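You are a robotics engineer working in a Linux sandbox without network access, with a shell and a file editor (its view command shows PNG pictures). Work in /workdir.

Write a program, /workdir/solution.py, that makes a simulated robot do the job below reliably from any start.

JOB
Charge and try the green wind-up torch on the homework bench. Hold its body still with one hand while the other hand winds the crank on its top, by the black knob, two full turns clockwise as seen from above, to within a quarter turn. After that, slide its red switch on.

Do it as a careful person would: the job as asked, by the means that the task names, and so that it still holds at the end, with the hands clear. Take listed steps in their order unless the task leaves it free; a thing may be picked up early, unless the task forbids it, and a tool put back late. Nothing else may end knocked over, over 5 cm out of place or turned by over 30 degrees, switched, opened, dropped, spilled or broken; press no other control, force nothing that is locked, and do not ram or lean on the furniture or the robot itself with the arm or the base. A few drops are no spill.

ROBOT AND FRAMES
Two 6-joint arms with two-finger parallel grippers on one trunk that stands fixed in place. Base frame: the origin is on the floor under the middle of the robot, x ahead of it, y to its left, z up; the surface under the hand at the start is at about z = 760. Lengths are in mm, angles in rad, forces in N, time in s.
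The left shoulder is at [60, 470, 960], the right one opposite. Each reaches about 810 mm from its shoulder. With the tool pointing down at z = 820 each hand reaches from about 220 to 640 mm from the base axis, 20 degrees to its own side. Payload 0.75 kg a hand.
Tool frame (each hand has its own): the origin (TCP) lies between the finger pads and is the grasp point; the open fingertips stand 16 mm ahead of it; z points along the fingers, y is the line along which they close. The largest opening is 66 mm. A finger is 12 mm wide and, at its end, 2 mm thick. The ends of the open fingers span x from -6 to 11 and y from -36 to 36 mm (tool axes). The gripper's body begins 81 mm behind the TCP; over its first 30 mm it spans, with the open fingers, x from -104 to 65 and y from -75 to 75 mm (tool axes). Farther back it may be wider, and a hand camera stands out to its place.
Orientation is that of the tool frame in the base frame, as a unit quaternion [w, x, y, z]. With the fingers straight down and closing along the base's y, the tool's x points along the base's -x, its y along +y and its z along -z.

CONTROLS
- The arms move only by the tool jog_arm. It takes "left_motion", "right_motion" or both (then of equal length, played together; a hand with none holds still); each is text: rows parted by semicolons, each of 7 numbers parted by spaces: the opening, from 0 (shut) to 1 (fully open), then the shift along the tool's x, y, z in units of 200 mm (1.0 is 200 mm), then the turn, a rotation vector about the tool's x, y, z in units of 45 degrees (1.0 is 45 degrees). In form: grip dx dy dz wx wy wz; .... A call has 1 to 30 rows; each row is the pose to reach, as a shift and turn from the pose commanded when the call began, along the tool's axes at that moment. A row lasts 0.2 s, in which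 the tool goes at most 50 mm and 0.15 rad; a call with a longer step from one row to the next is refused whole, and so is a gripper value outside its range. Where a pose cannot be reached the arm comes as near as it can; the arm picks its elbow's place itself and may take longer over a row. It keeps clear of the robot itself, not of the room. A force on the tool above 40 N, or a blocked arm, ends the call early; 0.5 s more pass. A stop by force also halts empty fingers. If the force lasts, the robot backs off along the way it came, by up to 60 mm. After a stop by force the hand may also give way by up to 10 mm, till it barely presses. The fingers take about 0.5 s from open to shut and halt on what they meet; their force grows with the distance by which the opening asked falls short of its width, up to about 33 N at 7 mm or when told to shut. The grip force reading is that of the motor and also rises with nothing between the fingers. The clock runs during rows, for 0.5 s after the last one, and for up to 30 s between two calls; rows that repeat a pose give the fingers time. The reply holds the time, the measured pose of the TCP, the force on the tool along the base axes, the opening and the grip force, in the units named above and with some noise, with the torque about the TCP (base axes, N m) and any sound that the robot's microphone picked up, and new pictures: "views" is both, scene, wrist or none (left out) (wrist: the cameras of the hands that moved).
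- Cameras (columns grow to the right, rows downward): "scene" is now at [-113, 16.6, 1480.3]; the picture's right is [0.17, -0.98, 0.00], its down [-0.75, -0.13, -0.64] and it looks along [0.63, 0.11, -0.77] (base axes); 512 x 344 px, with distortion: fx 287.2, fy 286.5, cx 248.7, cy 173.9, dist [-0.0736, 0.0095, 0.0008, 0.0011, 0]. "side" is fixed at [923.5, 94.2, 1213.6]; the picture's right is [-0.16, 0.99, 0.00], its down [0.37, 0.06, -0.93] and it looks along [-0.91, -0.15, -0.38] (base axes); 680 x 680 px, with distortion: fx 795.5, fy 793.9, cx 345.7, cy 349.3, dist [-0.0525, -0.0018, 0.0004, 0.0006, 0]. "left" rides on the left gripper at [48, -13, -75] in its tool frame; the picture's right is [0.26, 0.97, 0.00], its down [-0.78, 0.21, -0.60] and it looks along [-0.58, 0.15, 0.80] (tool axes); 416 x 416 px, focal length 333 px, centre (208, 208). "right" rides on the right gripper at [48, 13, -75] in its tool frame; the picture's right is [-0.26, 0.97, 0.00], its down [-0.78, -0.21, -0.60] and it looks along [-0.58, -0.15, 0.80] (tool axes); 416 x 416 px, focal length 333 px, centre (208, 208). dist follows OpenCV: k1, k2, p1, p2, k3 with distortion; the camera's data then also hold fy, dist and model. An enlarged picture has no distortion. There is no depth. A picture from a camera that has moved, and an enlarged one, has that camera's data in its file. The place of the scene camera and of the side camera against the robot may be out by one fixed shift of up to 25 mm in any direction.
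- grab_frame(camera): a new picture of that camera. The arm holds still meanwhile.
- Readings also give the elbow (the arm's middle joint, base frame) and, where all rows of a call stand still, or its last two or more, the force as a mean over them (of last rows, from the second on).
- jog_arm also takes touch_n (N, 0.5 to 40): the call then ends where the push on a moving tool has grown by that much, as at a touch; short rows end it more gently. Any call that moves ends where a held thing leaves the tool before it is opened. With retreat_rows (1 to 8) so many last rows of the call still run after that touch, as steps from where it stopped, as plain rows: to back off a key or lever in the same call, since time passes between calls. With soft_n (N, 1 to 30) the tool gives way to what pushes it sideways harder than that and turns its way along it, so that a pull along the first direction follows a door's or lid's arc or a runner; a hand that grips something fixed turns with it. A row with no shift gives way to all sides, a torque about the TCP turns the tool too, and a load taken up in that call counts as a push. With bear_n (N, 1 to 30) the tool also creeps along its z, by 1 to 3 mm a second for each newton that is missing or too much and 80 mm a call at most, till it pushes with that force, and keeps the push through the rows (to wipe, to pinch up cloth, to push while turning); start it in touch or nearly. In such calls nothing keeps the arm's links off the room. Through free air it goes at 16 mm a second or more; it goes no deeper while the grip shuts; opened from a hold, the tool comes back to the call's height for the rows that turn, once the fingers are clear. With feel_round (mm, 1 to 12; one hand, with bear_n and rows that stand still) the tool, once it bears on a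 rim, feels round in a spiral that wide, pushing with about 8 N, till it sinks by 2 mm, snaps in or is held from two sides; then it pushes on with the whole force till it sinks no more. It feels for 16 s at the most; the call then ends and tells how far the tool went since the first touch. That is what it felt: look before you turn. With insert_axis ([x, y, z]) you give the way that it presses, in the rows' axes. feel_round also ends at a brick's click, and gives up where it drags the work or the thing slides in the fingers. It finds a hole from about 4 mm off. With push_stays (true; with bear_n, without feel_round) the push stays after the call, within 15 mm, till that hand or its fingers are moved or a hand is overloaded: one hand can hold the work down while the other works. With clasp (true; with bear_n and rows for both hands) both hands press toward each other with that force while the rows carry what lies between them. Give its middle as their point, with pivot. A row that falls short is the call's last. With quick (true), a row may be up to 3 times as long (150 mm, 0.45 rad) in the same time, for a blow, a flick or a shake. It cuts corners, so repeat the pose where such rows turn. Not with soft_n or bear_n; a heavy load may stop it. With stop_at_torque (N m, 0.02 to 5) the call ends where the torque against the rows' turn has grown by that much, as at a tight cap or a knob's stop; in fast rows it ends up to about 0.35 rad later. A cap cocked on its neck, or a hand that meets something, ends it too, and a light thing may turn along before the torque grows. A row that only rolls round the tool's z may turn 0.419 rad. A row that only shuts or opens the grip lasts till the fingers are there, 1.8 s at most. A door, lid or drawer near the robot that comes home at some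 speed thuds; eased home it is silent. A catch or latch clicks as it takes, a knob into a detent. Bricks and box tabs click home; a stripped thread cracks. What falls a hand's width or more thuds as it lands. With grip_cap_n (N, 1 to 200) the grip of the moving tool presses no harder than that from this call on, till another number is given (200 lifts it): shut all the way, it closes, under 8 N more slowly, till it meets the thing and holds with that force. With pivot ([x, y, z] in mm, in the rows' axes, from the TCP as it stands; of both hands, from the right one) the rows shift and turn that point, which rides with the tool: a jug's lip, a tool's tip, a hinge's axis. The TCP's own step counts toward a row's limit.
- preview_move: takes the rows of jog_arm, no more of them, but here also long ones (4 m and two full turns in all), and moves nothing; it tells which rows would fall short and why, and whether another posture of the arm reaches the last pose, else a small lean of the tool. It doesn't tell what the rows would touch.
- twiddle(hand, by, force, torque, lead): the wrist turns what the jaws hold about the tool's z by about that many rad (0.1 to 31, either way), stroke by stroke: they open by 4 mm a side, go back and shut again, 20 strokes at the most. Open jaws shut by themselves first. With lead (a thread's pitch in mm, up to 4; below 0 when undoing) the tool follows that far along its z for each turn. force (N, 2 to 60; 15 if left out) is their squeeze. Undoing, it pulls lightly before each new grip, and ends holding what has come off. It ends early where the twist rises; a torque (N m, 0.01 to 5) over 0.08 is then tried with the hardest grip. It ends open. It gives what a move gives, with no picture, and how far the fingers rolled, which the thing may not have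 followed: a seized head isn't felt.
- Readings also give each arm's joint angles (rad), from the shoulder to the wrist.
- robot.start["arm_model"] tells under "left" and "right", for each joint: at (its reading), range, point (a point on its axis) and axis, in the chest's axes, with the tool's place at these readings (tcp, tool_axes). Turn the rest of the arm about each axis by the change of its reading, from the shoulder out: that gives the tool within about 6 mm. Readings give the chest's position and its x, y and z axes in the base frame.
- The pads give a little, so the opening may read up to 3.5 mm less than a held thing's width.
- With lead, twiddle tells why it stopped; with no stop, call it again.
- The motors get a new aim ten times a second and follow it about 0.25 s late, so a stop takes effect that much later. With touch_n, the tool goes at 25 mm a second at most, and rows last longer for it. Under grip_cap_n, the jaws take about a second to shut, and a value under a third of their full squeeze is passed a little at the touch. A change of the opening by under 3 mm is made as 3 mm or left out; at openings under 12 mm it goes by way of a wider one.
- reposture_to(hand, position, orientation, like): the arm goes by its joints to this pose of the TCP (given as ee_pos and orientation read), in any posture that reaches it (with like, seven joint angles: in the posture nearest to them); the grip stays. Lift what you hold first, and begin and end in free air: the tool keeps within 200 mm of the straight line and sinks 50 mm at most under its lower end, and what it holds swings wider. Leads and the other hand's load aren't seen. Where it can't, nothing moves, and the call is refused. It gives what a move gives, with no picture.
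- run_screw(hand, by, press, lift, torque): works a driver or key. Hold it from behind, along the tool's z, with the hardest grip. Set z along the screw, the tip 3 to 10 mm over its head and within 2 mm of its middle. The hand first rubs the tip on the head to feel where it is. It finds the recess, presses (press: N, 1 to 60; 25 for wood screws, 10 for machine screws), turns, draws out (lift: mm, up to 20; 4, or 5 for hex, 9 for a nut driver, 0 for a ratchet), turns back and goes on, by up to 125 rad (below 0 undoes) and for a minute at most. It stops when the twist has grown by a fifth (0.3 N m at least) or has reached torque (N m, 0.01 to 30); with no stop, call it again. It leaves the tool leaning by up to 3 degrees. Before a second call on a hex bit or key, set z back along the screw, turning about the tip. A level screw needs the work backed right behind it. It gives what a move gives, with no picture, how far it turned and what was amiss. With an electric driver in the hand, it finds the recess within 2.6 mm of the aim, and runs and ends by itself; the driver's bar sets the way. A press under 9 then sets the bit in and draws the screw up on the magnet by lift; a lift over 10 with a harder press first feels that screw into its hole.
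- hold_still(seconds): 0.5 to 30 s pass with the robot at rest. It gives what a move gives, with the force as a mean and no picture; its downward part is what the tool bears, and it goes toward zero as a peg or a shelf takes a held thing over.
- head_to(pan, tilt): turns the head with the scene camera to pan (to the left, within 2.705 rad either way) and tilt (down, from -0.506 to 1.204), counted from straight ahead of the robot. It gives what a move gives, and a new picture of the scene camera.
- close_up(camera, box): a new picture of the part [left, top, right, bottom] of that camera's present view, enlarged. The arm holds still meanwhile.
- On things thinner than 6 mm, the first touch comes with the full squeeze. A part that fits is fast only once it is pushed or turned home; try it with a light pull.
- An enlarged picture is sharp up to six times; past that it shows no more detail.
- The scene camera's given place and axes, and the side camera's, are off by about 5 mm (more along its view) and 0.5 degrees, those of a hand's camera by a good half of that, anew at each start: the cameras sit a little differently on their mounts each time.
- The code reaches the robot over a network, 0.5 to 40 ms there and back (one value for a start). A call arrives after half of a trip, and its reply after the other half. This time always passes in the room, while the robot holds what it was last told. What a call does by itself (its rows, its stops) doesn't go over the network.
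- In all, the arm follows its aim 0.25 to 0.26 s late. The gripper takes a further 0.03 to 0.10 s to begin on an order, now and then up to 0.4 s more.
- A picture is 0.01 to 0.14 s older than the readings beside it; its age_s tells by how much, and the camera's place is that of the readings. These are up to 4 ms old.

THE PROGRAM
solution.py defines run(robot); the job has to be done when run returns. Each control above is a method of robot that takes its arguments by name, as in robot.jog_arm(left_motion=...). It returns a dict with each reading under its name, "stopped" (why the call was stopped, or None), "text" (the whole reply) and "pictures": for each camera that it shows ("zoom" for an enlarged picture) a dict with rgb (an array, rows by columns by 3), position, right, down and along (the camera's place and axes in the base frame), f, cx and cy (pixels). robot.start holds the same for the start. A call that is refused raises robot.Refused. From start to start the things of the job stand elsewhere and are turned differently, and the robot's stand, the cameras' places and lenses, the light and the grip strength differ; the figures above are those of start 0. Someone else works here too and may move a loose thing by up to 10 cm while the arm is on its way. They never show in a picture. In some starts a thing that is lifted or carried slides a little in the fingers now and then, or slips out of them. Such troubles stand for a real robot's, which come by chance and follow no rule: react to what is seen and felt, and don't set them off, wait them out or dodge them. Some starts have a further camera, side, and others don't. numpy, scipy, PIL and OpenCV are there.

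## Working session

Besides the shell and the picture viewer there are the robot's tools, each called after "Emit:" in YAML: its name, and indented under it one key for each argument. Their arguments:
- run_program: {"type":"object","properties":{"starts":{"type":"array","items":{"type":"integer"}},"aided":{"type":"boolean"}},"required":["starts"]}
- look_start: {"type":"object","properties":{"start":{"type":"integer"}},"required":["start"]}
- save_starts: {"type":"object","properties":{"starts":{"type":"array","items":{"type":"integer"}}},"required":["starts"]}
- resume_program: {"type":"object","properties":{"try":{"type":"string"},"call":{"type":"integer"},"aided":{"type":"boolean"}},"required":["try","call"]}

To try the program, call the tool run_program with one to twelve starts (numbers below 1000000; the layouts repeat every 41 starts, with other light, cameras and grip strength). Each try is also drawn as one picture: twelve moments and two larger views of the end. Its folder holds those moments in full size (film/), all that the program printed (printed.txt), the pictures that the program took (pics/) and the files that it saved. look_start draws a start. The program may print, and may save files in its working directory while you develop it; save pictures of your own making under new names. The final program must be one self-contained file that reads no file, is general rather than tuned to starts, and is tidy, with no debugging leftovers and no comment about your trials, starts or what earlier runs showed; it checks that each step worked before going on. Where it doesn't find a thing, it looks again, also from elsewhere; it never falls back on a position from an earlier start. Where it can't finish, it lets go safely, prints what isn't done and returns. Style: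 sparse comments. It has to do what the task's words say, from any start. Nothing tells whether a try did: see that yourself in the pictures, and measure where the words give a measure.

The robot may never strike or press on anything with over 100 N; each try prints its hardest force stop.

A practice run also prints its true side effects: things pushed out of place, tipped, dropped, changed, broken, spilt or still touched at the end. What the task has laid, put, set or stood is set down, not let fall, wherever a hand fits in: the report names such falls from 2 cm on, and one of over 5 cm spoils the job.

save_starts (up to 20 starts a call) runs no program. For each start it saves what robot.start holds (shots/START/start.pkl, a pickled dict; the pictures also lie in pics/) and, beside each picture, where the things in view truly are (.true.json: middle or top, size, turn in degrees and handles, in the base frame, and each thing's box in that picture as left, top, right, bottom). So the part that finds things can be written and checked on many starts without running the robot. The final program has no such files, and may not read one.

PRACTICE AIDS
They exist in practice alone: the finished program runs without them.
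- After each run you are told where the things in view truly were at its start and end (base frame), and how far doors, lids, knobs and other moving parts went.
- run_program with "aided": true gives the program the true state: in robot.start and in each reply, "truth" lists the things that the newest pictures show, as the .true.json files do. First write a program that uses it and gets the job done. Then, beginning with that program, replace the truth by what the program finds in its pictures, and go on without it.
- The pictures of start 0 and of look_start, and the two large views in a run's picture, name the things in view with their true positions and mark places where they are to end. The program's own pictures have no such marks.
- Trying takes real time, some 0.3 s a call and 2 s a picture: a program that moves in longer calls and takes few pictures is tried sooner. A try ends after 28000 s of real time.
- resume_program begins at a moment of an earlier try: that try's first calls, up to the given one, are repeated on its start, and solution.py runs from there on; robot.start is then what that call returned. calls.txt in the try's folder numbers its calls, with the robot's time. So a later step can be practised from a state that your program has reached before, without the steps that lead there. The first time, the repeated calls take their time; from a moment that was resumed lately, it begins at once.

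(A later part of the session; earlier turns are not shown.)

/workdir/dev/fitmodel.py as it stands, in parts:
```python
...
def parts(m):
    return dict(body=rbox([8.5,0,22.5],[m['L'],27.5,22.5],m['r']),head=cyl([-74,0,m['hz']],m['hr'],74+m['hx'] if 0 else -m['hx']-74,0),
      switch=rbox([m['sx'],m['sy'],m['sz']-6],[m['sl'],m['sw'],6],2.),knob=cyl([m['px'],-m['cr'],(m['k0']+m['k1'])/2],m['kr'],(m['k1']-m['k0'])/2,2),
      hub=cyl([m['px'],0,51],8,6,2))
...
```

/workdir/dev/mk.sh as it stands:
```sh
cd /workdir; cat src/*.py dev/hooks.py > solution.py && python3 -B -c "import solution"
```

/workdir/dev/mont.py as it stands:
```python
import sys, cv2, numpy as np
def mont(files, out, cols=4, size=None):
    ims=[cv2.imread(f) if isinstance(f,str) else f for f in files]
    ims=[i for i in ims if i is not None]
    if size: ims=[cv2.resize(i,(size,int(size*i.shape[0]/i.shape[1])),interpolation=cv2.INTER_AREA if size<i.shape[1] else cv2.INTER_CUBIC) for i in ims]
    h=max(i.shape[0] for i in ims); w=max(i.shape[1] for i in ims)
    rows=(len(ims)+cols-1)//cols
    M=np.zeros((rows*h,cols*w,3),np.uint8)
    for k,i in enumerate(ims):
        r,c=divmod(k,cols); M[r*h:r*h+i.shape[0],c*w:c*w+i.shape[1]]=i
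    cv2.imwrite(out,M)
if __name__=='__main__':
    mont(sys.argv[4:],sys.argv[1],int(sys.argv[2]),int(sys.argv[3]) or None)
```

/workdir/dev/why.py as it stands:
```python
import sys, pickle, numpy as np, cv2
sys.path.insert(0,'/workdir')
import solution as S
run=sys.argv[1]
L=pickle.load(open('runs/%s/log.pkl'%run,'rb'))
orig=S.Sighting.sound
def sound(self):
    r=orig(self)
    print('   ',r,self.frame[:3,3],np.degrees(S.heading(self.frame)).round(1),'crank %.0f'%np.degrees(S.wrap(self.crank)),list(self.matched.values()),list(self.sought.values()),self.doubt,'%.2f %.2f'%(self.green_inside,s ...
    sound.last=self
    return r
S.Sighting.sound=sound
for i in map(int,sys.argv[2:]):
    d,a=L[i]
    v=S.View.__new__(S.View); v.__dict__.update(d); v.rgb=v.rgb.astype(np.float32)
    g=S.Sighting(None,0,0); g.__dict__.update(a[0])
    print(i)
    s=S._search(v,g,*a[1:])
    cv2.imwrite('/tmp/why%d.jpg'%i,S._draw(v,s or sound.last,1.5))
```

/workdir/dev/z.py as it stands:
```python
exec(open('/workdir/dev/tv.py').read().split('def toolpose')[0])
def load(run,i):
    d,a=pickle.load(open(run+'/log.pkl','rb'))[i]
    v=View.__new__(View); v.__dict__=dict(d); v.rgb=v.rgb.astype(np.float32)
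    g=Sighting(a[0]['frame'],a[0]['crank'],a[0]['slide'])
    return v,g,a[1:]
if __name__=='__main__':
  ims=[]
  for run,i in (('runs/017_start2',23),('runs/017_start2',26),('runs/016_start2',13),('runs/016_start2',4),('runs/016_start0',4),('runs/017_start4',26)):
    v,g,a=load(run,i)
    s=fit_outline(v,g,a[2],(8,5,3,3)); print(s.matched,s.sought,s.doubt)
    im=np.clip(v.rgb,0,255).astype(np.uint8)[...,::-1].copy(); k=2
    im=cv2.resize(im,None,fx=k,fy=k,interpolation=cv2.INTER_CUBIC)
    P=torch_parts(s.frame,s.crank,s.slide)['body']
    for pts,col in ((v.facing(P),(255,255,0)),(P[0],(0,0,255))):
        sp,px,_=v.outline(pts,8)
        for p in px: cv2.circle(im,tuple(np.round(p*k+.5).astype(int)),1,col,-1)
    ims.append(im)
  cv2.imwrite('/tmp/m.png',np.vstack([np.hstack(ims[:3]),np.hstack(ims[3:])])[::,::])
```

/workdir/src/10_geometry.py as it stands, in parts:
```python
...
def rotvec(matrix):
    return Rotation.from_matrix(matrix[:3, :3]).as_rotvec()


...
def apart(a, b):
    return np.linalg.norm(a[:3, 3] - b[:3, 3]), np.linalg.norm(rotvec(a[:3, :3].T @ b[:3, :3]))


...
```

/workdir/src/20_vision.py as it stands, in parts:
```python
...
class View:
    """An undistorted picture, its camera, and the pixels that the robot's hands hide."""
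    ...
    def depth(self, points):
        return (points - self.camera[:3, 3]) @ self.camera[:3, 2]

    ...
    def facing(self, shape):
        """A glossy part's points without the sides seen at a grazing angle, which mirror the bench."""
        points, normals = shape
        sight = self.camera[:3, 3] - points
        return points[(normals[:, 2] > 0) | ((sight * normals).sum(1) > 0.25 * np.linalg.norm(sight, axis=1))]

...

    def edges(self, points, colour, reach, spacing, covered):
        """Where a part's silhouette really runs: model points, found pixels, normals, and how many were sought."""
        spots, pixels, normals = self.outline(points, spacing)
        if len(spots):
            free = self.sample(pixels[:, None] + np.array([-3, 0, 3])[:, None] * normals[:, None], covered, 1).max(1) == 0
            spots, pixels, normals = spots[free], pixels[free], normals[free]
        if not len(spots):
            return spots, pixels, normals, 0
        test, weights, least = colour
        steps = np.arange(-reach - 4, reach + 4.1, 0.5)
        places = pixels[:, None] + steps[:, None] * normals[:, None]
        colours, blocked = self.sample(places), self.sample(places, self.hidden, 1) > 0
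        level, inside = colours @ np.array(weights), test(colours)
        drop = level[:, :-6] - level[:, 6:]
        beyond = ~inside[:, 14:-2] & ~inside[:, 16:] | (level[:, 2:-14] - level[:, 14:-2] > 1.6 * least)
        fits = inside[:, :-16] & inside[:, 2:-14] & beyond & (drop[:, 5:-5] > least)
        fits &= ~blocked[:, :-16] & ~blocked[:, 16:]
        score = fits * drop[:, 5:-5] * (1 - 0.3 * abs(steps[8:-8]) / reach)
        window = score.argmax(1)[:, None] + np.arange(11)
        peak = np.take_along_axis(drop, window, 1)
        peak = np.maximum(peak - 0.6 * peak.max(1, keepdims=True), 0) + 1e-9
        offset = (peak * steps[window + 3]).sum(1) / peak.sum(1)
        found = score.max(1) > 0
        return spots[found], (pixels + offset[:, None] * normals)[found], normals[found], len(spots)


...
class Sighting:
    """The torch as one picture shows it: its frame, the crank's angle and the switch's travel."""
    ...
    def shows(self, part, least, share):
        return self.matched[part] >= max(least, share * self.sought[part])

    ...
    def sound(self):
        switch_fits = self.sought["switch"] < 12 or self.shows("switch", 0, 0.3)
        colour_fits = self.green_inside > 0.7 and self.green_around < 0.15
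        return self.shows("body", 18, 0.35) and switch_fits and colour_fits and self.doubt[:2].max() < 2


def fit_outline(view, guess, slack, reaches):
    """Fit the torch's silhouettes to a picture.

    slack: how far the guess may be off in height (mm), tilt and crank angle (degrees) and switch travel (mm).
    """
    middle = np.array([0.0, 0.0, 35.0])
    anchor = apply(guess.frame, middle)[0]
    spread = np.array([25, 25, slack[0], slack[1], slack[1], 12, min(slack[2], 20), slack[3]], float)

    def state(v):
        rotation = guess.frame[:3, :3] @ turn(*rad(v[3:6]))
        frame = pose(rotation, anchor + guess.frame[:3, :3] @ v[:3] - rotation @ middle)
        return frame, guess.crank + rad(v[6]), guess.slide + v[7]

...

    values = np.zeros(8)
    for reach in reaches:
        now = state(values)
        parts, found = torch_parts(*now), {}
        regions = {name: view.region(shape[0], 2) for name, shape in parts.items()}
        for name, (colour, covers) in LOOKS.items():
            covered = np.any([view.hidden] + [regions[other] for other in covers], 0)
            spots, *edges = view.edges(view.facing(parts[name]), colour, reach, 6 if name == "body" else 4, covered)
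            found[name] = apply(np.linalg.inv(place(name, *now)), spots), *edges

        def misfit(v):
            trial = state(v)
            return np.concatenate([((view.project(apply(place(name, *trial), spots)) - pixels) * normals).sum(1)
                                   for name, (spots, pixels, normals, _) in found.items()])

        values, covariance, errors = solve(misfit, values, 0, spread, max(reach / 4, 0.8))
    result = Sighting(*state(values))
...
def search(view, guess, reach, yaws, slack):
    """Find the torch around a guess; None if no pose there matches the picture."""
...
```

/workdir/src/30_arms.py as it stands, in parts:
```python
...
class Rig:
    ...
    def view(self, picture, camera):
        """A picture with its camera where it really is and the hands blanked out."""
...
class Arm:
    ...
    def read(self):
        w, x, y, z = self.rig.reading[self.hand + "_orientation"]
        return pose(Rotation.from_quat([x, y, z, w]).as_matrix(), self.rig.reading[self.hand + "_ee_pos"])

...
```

Emit:
resume_program:
  try: "018_start0"
  call: 29
  aided: true

```text
start 0: the program ran to its end; ended at 48 s after 5 calls; force stops 0; side effects: none; picture: runs/034_start0/film.png
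truly, at the start (base frame, mm): wind-up torch middle [385.0, -29.0, 782.0], turned -162.0 degrees; torch crank middle [341.0, -19.0, 823.0], turned to -0.0 degrees (shut 0.0, open 360.0); wind-up torch switch middle [425.0, -12.0, 811.0], slid to 0.0 (shut 0.0, open 14.0); reading award middle [430.0, -300.0, 760.0], its own corners [[360.0, -408.0, 760.0], [508.0, -402.0, 760.0], [500.0, -192.0, 760.0], [352.0, -198.0, 760.0]], 100% lying open; rubber stamp middle [615.0, -140.0, 794.0], turned -85.0 degrees
truly, at the end (base frame, mm): wind-up torch middle [474.0, -81.0, 782.0], turned -169.0 degrees; torch crank middle [432.0, -66.0, 823.0], turned to 0.1 degrees (shut 0.0, open 360.0); wind-up torch switch middle [516.0, -69.0, 811.0], slid to 0.0 (shut 0.0, open 14.0); rubber stamp middle [615.0, -140.0, 794.0], turned -85.0 degrees; reading award middle [430.0, -300.0, 760.0], its own corners [[360.0, -408.0, 760.0], [508.0, -402.0, 760.0], [500.0, -192.0, 760.0], [352.0, -198.0, 760.0]], 100% lying open; red ink pad middle [700.0, -155.0, 766.0], turned -90.0 degrees; reading log pad middle [670.0, -295.0, 764.0], turned -92.0 degrees; bench right drawer middle [523.0, -304.0, 647.0], slid to 0.0 (shut 0.0, open 328.0); sums worksheet middle [680.0, 200.0, 760.0], its own corners [[575.0, 274.0, 760.0], [575.0, 126.0, 760.0], [785.0, 126.0, 760.0], [785.0, 274.0, 760.0]], 100% lying open; label maker delete key middle [870.0, -225.0, 788.0], slid to -0.0 (shut 0.0, open 2.0); battery tester key middle [605.0, 373.0, 779.0], slid to -0.0 (shut 0.0, open 2.0); label maker print key middle [870.0, -287.0, 788.0], slid to -0.0 (shut 0.0, open 2.0)
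truly, parts that move: torch crank turns from 0 (shut) to 360 (open) degrees: -0 at the start, -0 to 0.1 on the way, 0.1 at the end; wind-up torch switch slides from 0 (shut) to 14 (open) mm: 0 at the start, 0 to 0 on the way, 0 at the end; bench right drawer slides from 0 (shut) to 328 (open) mm: 0 at the start, 0 to 0 on the way, 0 at the end; battery tester key slides from 0 (shut) to 2 (open) mm: -0 at the start, -0 to -0 on the way, -0 at the end; label maker power key slides from 0 (shut) to 2 (open) mm: -0 at the start, -0 to -0 on the way, -0 at the end; label maker delete key slides from 0 (shut) to 2 (open) mm: -0 at the start, -0 to -0 on the way, -0 at the end; label maker print key slides from 0 (shut) to 2 (open) mm: -0 at the start, -0 to -0 on the way, -0 at the end
[410.0, -101.0, 811.0]
```

```bash
cd /workdir && cat > solution.py <<'E'
def run(robot):
    def show(r):
        t={x['name']:x for x in r.get('truth') or []}
        print(t['wind-up torch']['centre'])
    for k in range(6):
        show(robot.jog_arm(right_motion="0 -0.06 0 %.4f 0 0 0" % (-0.0106+0.03*(k<2)), views='wrist'))
    robot.jog_arm(right_motion=";".join("0 %.3f 0 %.3f 0 0 0" % (-0.003*k, 0.02*k) for k in range(1,6)))
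    robot.jog_arm(right_motion="1 0 0 0 0 0 0;1 0 0 0 0 0 0;1 0 0 0 0 0 0")
    robot.jog_arm(right_motion="1 0.02 0 -0.1 0 0 0;1 0.04 0 -0.2 0 0 0;1 0.08 0 -0.4 0 0 0;1 0.1 0 -0.6 0 0 0")
E
```

```text
(no output)
```

Emit:
resume_program:
  try: "018_start0"
  call: 29
  aided: true

```text
start 0: the program ran to its end; ended at 50 s after 9 calls; force stops 0; side effects: none; picture: runs/035_start0/film.png
truly, at the start (base frame, mm): wind-up torch middle [385.0, -29.0, 782.0], turned -162.0 degrees; torch crank middle [341.0, -19.0, 823.0], turned to -0.0 degrees (shut 0.0, open 360.0); wind-up torch switch middle [425.0, -12.0, 811.0], slid to 0.0 (shut 0.0, open 14.0); reading award middle [430.0, -300.0, 760.0], its own corners [[360.0, -408.0, 760.0], [508.0, -402.0, 760.0], [500.0, -192.0, 760.0], [352.0, -198.0, 760.0]], 100% lying open; rubber stamp middle [615.0, -140.0, 794.0], turned -85.0 degrees
truly, at the end (base frame, mm): wind-up torch middle [474.0, -87.0, 782.0], turned -169.0 degrees; torch crank middle [431.0, -71.0, 823.0], turned to -0.0 degrees (shut 0.0, open 360.0); wind-up torch switch middle [516.0, -74.0, 811.0], slid to 0.0 (shut 0.0, open 14.0); rubber stamp middle [615.0, -140.0, 794.0], turned -85.0 degrees; reading award middle [430.0, -300.0, 760.0], its own corners [[360.0, -408.0, 760.0], [508.0, -402.0, 760.0], [500.0, -192.0, 760.0], [352.0, -198.0, 760.0]], 100% lying open; red ink pad middle [700.0, -155.0, 766.0], turned -90.0 degrees; reading log pad middle [670.0, -295.0, 764.0], turned -92.0 degrees; bench right drawer middle [523.0, -304.0, 647.0], slid to 0.0 (shut 0.0, open 328.0); sums worksheet middle [680.0, 200.0, 760.0], its own corners [[575.0, 274.0, 760.0], [575.0, 126.0, 760.0],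 [785.0, 126.0, 760.0], [785.0, 274.0, 760.0]], 100% lying open; label maker delete key middle [870.0, -225.0, 788.0], slid to -0.0 (shut 0.0, open 2.0); battery tester key middle [605.0, 373.0, 779.0], slid to -0.0 (shut 0.0, open 2.0); label maker print key middle [870.0, -287.0, 788.0], slid to -0.0 (shut 0.0, open 2.0)
truly, parts that move: torch crank turns from 0 (shut) to 360 (open) degrees: -0 at the start, -0 to -0 on the way, -0 at the end; wind-up torch switch slides from 0 (shut) to 14 (open) mm: 0 at the start, 0 to 0 on the way, 0 at the end; bench right drawer slides from 0 (shut) to 328 (open) mm: 0 at the start, 0 to 0 on the way, 0 at the end; battery tester key slides from 0 (shut) to 2 (open) mm: -0 at the start, -0 to -0 on the way, -0 at the end; label maker power key slides from 0 (shut) to 2 (open) mm: -0 at the start, -0 to -0 on the way, -0 at the end; label maker delete key slides from 0 (shut) to 2 (open) mm: -0 at the start, -0 to -0 on the way, -0 at the end; label maker print key slides from 0 (shut) to 2 (open) mm: -0 at the start, -0 to -0 on the way, -0 at the end
[422.0, -96.0, 808.0]
[434.0, -94.0, 802.0]
[445.0, -90.0, 801.0]
[456.0, -87.0, 802.0]
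[468.0, -85.0, 802.0]
[474.0, -84.0, 799.0]
```

```bash
cd /workdir && cat dev/tp3.py; cat dev/tv.py | head -70; nproc
```

```text
import sys; sys.path.insert(0,'/workdir/dev')
from tv import *
ALL=rad(np.arange(0,360,10))
G=carrying_grips(rad(-90)); print(len(G))
for i in range(41):
    s=pickle.load(open(f'shots/{i}/start.pkl','rb')); t0=time.time()
    T={t['name']:t for t in json.load(open(f'shots/{i}/pics/000_scene.true.json'))['things']}
    v=View(s['pictures']['scene']); pl=green_places(v); f=rough_frames(v,pl[0],40,ALL,0)[0]
    f=rough_frames(v,f[:3,3],15,heading(f)+rad(np.arange(-8,9,2)),0)[0]
    b=Bench(v,Sighting(f,rad(-90),0)); d=np.array(T['wind-up torch']['centre'][:2])-f[:2,3]; b.origin+=d; f[:2,3]+=d
    out='%2d %s %4d best %.2f |'%(i,f[:2,3].round(),np.degrees(heading(f)),b.fitness(PLACES).max())
    for attempt in range(4):
        if b.fitness(f[None])[0]>b.fitness(PLACES).max()-.06-.02*attempt and work_room(f[None])[0]>.02: break
        plan=plan_carry(b,f,[(h,g) for h in HANDS for g in G])
        if plan is None: out+=' NONE'; break
        g=plan[2]; q=inverse(plan[1],f@g); f=plan[3]
        out+=' %s x%.0f t%.0f q3 %.2f ->%s %d'%(plan[1][0],apply(g,PAD)[0,0],np.degrees(np.arcsin(g[2,0])),q[2],f[:2,3],np.degrees(heading(f)))
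    h=OTHER[front_hand(f)]; c=rad(-90); L=[]; Q=[]
    while c>rad(-450):
        P=plan_stroke(h,f,c,rad(60)); l=wrap(c-crank_under(P[-1])); L.append(round(np.degrees(l))); c-=l; Q+=list(inverse(h,f@np.array(P)))
    Q=np.array(Q)
    print(out,'| fit %.2f room %.2f'%(b.fitness(f[None])[0],work_room(f[None])[0]),L,'q3 %.2f room %.2f'%(Q[:,2].min(),joint_room(Q).min()),'front q3 %.2f'%inverse(OTHER[h],f@np.array(FRONT_POSES))[:,2].min())
import sys,pickle,json,time; sys.path.insert(0,'/workdir/dev')
exec("".join(open("/workdir/src/"+f).read() for f in sorted(__import__("os").listdir("/workdir/src")) if f[0] in "123"))
from mont import mont
np.set_printoptions(precision=2, suppress=True, linewidth=200)
def toolpose(s,h):
    q=s[h+'_orientation']; return pose(Rotation.from_quat([*q[1:],q[0]]).as_matrix(),s[h+'_ee_pos'])
def draw(view,s,k=2):
    im=np.clip(view.rgb,0,255).astype(np.uint8)[...,::-1].copy(); im[view.hidden]=im[view.hidden]//2+np.array([50,0,50],np.uint8)
    im=cv2.resize(im,None,fx=k,fy=k,interpolation=cv2.INTER_CUBIC)
    if s is not None:
      for n,P in torch_parts(s.frame,s.crank,s.slide).items():
        uv=view.project(view.facing(P)); H=cv2.convexHull(np.round((uv*k+(k-1)/2)*16).astype(np.int32)); cv2.polylines(im,[H],True,(255,255,0),1,cv2.LINE_AA,4)
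    return im
ALL=rad(np.arange(0,360,10.)); CR=rad(np.arange(0,360,4.))
if __name__=='__main__':
    Dm=np.load('dev/camoff.npy'); E=[]
    for i in range(41):
        s=pickle.load(open(f'shots/{i}/start.pkl','rb')); t0=time.time()
        T={t['name']:t for t in json.load(open(f'shots/{i}/pics/000_scene.true.json'))['things']}['wind-up torch']
        offs=[mount_offset(View(s['pictures'][h]),toolpose(s,h),66) for h in HANDS]; t1=time.time()
        v=View(s['pictures']['scene']); pl=green_places(v); r=search(v,pl[0],40,ALL,CR,0,(1,.3))
        print(i,*offs,len(pl),(r.frame[:2,3]-T['centre'][:2],round(np.degrees(wrap(heading(r.frame)-rad(T['yaw']))),1),round(np.degrees(wrap(r.crank))),list(r.matched.values())) if r else None,'%.1f %.1f'%(t1-t0,time.time()-t1))
2
```

```bash
cd /workdir && cp -r src /tmp/src_v16 && python3 - <<'E'
import re
p='src/20_vision.py'; s=open(p).read()
s=s.replace('''    def edges(self, points, colour, reach, spacing, covered):
        """Where a part's silhouette really runs: model points, found pixels, normals, and how many were sought."""
''','''    def edges(self, points, colour, reach, spacing, covered, grain=1.0):
        """Where a part's silhouette really runs: model points, found pixels, normals, and how many were sought."""
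''')
s=s.replace("places = pixels[:, None] + steps[:, None] * normals[:, None]","places = pixels[:, None] + grain * steps[:, None] * normals[:, None]")
s=s.replace("offset = (peak * steps[window + 3]).sum(1) / peak.sum(1)","offset = grain * (peak * steps[window + 3]).sum(1) / peak.sum(1)")
s=s.replace('''            spots, *edges = view.edges(view.facing(parts[name]), colour, reach, 6 if name == "body" else 4, covered)
''','''            sampling = (6, covered, grain) if name == "body" else (4, covered)
            spots, *edges = view.edges(view.facing(parts[name]), colour, reach, *sampling)
''')
s=s.replace('''    def state(v):
        rotation = guess''','''    scale = view.focal[0] / np.clip(view.depth(SHAPES["body"][0, ::50] @ guess.frame[:3, :3].T + guess.frame[:3, 3]).mean(), 60, None)
    grain = max(1.0, scale / GRAIN)

    def state(v):
        rotation = guess''')
s=s.replace('self.shows("switch", 0, 0.3)','self.shows("switch", 0, 0.1)').replace("self.green_inside > 0.7","self.green_inside > 0.55")
s=s.replace('def fit_outline(','GRAIN = 2.0\n\n\ndef fit_outline(')
open(p,'w').write(s)
E
cat > dev/reg.py <<'E'
import sys,glob; sys.path.insert(0,'/workdir/dev')
exec(open('/workdir/dev/z.py').read().split("if __name__")[0])
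runs=sys.argv[2:]
GS=[float(x) for x in sys.argv[1].split(',')]
res={g:[] for g in GS}
for run in runs:
    L=pickle.load(open(run+'/log.pkl','rb'))
    for i,(d,a) in enumerate(L):
        v=View.__new__(View); v.__dict__=dict(d); v.rgb=v.rgb.astype(np.float32)
        if v.rgb.shape[0]!=416: continue
        g=Sighting(a[0]['frame'],a[0]['crank'],a[0]['slide']); out=''; rr=[]
        for G in GS:
            GRAIN=G
            s=search(v,g,*a[1:]); rr.append(s)
            if s is None: out+=' |  None'; continue
            e=np.linalg.inv(g.frame)@s.frame
            res[G].append(np.r_[e[:3,3],np.degrees(rotvec(e)),s.matched['body']/s.sought['body']])
            out+=' | %s %s %d/%d'%(e[:3,3].round(1),np.degrees(rotvec(e)).round(1),s.matched['body'],s.sought['body'])
        if any(r is None for r in rr) or min(r.matched['body']/r.sought['body'] for r in rr)<.5 or apart(rr[0].frame,rr[-1].frame)[0]>1.5: print(run[5:],i,out)
for G in GS:
    A=np.array(res[G]); print(G,len(A),np.median(abs(A),0),A[:,-1].mean())
E
python3 -B dev/reg.py 99,2.0,1.5 runs/018_start0 runs/018_start2
```

```text
018_start0 3  |  None |  None |  None
018_start2 2  |  None |  None |  None
018_start2 28  | [ 0.7 -0.3 -0.4] [-0.2 -0.3 -0. ] 35/73 | [ 0.8 -0.3 -0.6] [ 0.1 -0.5  0. ] 43/73 | [ 0.8 -0.6 -0.9] [-0.1 -0.6  0.2] 57/73
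018_start2 32  | [-0.6 -0.1  1. ] [-0.1  0.6 -0.3] 26/60 | [-0.8  0.1  1.4] [ 0.1  0.7 -0.2] 43/59 | [-0.7  0.2  1.4] [ 0.2  0.7 -0.3] 58/59
018_start2 40  |  None | [-1.2 -1.8  0.8] [ 0.3 -0.3  0.3] 72/75 | [-1.2 -1.8  0.8] [ 0.4 -0.3  0.4] 73/75
99.0 78 [0.62 0.65 0.81 0.31 0.39 0.19 1.  ] 0.8861405047576282
2.0 79 [0.63 0.71 0.76 0.32 0.42 0.19 1.  ] 0.9054746940453645
1.5 79 [0.58 0.78 0.75 0.32 0.38 0.21 1.  ] 0.9366617474237865
```

```bash
cd /workdir && python3 -B dev/reg.py 99,1.5 runs/016_start0 runs/016_start2 runs/016_start3 runs/017_start0 runs/017_start2 runs/017_start4 2>&1 | tail -50
```

```text
016_start2 4  |  None | [-0.6  0.7  1.6] [2.5 1.  0.2] 65/70
016_start2 13  |  None |  None
016_start2 14  | [-5.8  4.   0. ] [-0.  -0.2  0.7] 32/65 | [-5.9  4.2  0.3] [-0.1 -0.3  0.8] 34/66
016_start2 15  | [-5.4  4.9 -2.2] [1.6 0.  0.6] 47/81 | [-5.6  5.2 -0.5] [0.2 0.2 0.5] 73/82
016_start3 4  | [-0.5  0.9  0.7] [ 0.3 -0.1  0.1] 46/86 | [-1.7  1.3 -0.4] [0.3 0.5 0.4] 65/87
017_start2 4  |  None | [-0.6 -0.5  1.3] [2.2 0.9 0.2] 64/68
017_start2 23  | [-0.5  0.5  0.7] [ 1.1 -0.2 -0. ] 33/67 | [-0.6  0.1  0.5] [ 0.6 -0.  -0.1] 36/68
017_start4 26  | [ 2.4  0.3 -0.5] [ 0.1 -1.3  0.8] 32/63 | [ 2.5  0.  -0.9] [ 0.1 -1.2  0.7] 31/63
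99.0 170 [1.27 1.   0.75 0.31 0.37 0.18 1.  ] 0.9133725786580308
1.5 172 [1.26 1.01 0.67 0.3  0.4  0.21 1.  ] 0.9492546036024303
```

```bash
cd /workdir && sed -i 's/^GRAIN = 2.0/GRAIN = 1.5/' src/20_vision.py && sh dev/mk.sh && python3 -B dev/why.py 016_start2 13 14; python3 -B dev/why.py 017_start2 23;  python3 -B dev/why.py 017_start4 26; python3 dev/mont.py /tmp/m.png 4 480 /tmp/why13.jpg /tmp/why14.jpg /tmp/why23.jpg /tmp/why26.jpg
```

```text
13
    False [475.3  -6.9 759.4] -104.8 crank 173 [19, 2, 0, 30, 0] [56, 18, 0, 57, 23] [0.2 0.3 0.5 0.8 0.3 0.2 1.4 0.5] 0.81 0.00
    False [475.2  -6.8 759.4] -104.8 crank 173 [19, 3, 0, 30, 0] [56, 18, 0, 57, 23] [0.2 0.2 0.5 0.8 0.3 0.2 1.4 0.5] 0.81 0.00
14
    True [481.5  -2.8 760.3] -104.1 crank 53 [34, 0, 0, 0, 0] [66, 0, 0, 46, 17] [ 0.4  0.9  1.4  1.   0.9  0.6 20.   0.5] 0.62 0.00
    True [481.5  -2.8 760.3] -104.1 crank 53 [34, 0, 0, 0, 0] [66, 0, 0, 46, 17] [ 0.4  0.9  1.4  1.   0.9  0.6 20.   0.5] 0.62 0.00
23
    True [470.2  -7.2 760.5] -102.4 crank -89 [36, 18, 20, 3, 15] [68, 26, 20, 5, 19] [0.1 0.2 0.3 0.4 0.3 0.2 0.8 0.3] 0.76 0.00
    True [470.2  -7.2 760.5] -102.4 crank -89 [36, 18, 20, 3, 15] [68, 26, 20, 5, 19] [0.1 0.2 0.3 0.4 0.3 0.2 0.8 0.3] 0.76 0.00
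26
    True [444.8  56.5 759.1] -100.0 crank -92 [31, 12, 0, 34, 14] [63, 12, 0, 44, 16] [0.2 0.3 0.5 0.4 0.5 0.3 0.8 0.4] 0.74 0.00
    True [444.8  56.5 759.1] -100.0 crank -92 [31, 12, 0, 34, 14] [63, 12, 0, 44, 16] [0.2 0.3 0.5 0.4 0.5 0.3 0.8 0.4] 0.74 0.00
```

View /tmp/m.png

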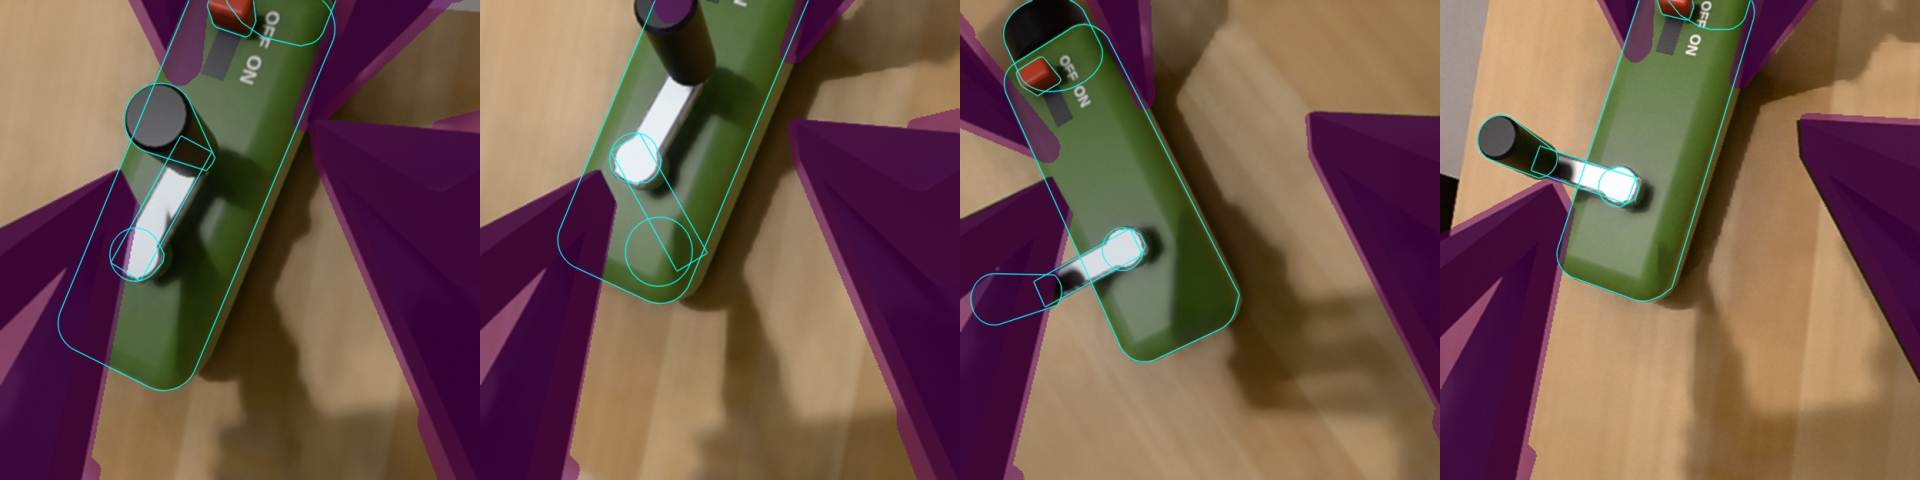

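```bash
cd /workdir && python3 - <<'E'
p='src/20_vision.py'; s=open(p).read()
s=s.replace('''        beyond = ~inside[:, 14:-2]''','''        least = least * np.clip(np.maximum(colours[:, :-16], colours[:, 16:]).sum(-1) / 350, 0.4, 1)
        beyond = ~inside[:, 14:-2]''')
open(p,'w').write(s)
E
sh dev/mk.sh && python3 -B dev/why.py 016_start2 13 14; python3 -B dev/why.py 017_start2 23;  python3 -B dev/why.py 017_start4 26;  python3 -B dev/reg.py 1.5 runs/016_start0 runs/016_start2 runs/016_start3 runs/017_start0 runs/017_start2 runs/017_start4 2>&1 | tail; python3 -B dev/reg.py 1.5 runs/018*
```

```text
13
    False [475.1  -7.  759. ] -104.2 crank 172 [56, 1, 0, 40, 1] [57, 17, 0, 58, 23] [0.2 0.1 0.4 0.6 0.2 0.1 1.1 0.4] 0.82 0.00
    False [475.4  -6.9 759.3] -104.3 crank 172 [57, 1, 0, 41, 0] [57, 17, 0, 58, 22] [0.2 0.1 0.4 0.6 0.2 0.1 1.  0.4] 0.81 0.00
14
    True [481.1  -2.9 759.7] -104.2 crank 53 [63, 0, 0, 0, 0] [67, 0, 0, 46, 18] [ 0.3  0.2  0.7  1.   0.7  0.3 20.   0.5] 0.63 0.00
    True [480.8  -3.  759.5] -103.9 crank 97 [59, 0, 0, 0, 0] [63, 0, 0, 51, 16] [ 0.3  0.3  0.7  1.   0.7  0.2 20.   0.5] 0.62 0.00
23
    True [469.9  -7.2 760.4] -102.3 crank -89 [68, 22, 20, 2, 14] [68, 26, 20, 5, 18] [0.1 0.1 0.3 0.4 0.2 0.1 0.7 0.2] 0.78 0.00
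    True [469.9  -7.2 760.4] -102.3 crank -89 [68, 22, 20, 1, 14] [68, 26, 20, 4, 18] [0.1 0.1 0.3 0.4 0.3 0.1 0.8 0.2] 0.78 0.00
26
    True [443.8  56.6 758. ] -100.6 crank -92 [44, 13, 0, 34, 13] [63, 13, 0, 44, 15] [0.2 0.2 0.5 0.5 0.5 0.3 0.8 0.4] 0.74 0.00
    True [443.8  56.6 758. ] -100.6 crank -92 [44, 13, 0, 34, 13] [63, 13, 0, 44, 15] [0.2 0.2 0.5 0.5 0.5 0.3 0.8 0.4] 0.74 0.00
016_start2 13  |  None
1.5 172 [1.22 1.01 0.68 0.31 0.41 0.2  1.  ] 0.9850609605991155
018_start0 3  |  None
1.5 80 [0.6  0.87 0.76 0.32 0.42 0.22 1.  ] 0.9888279895839414
```

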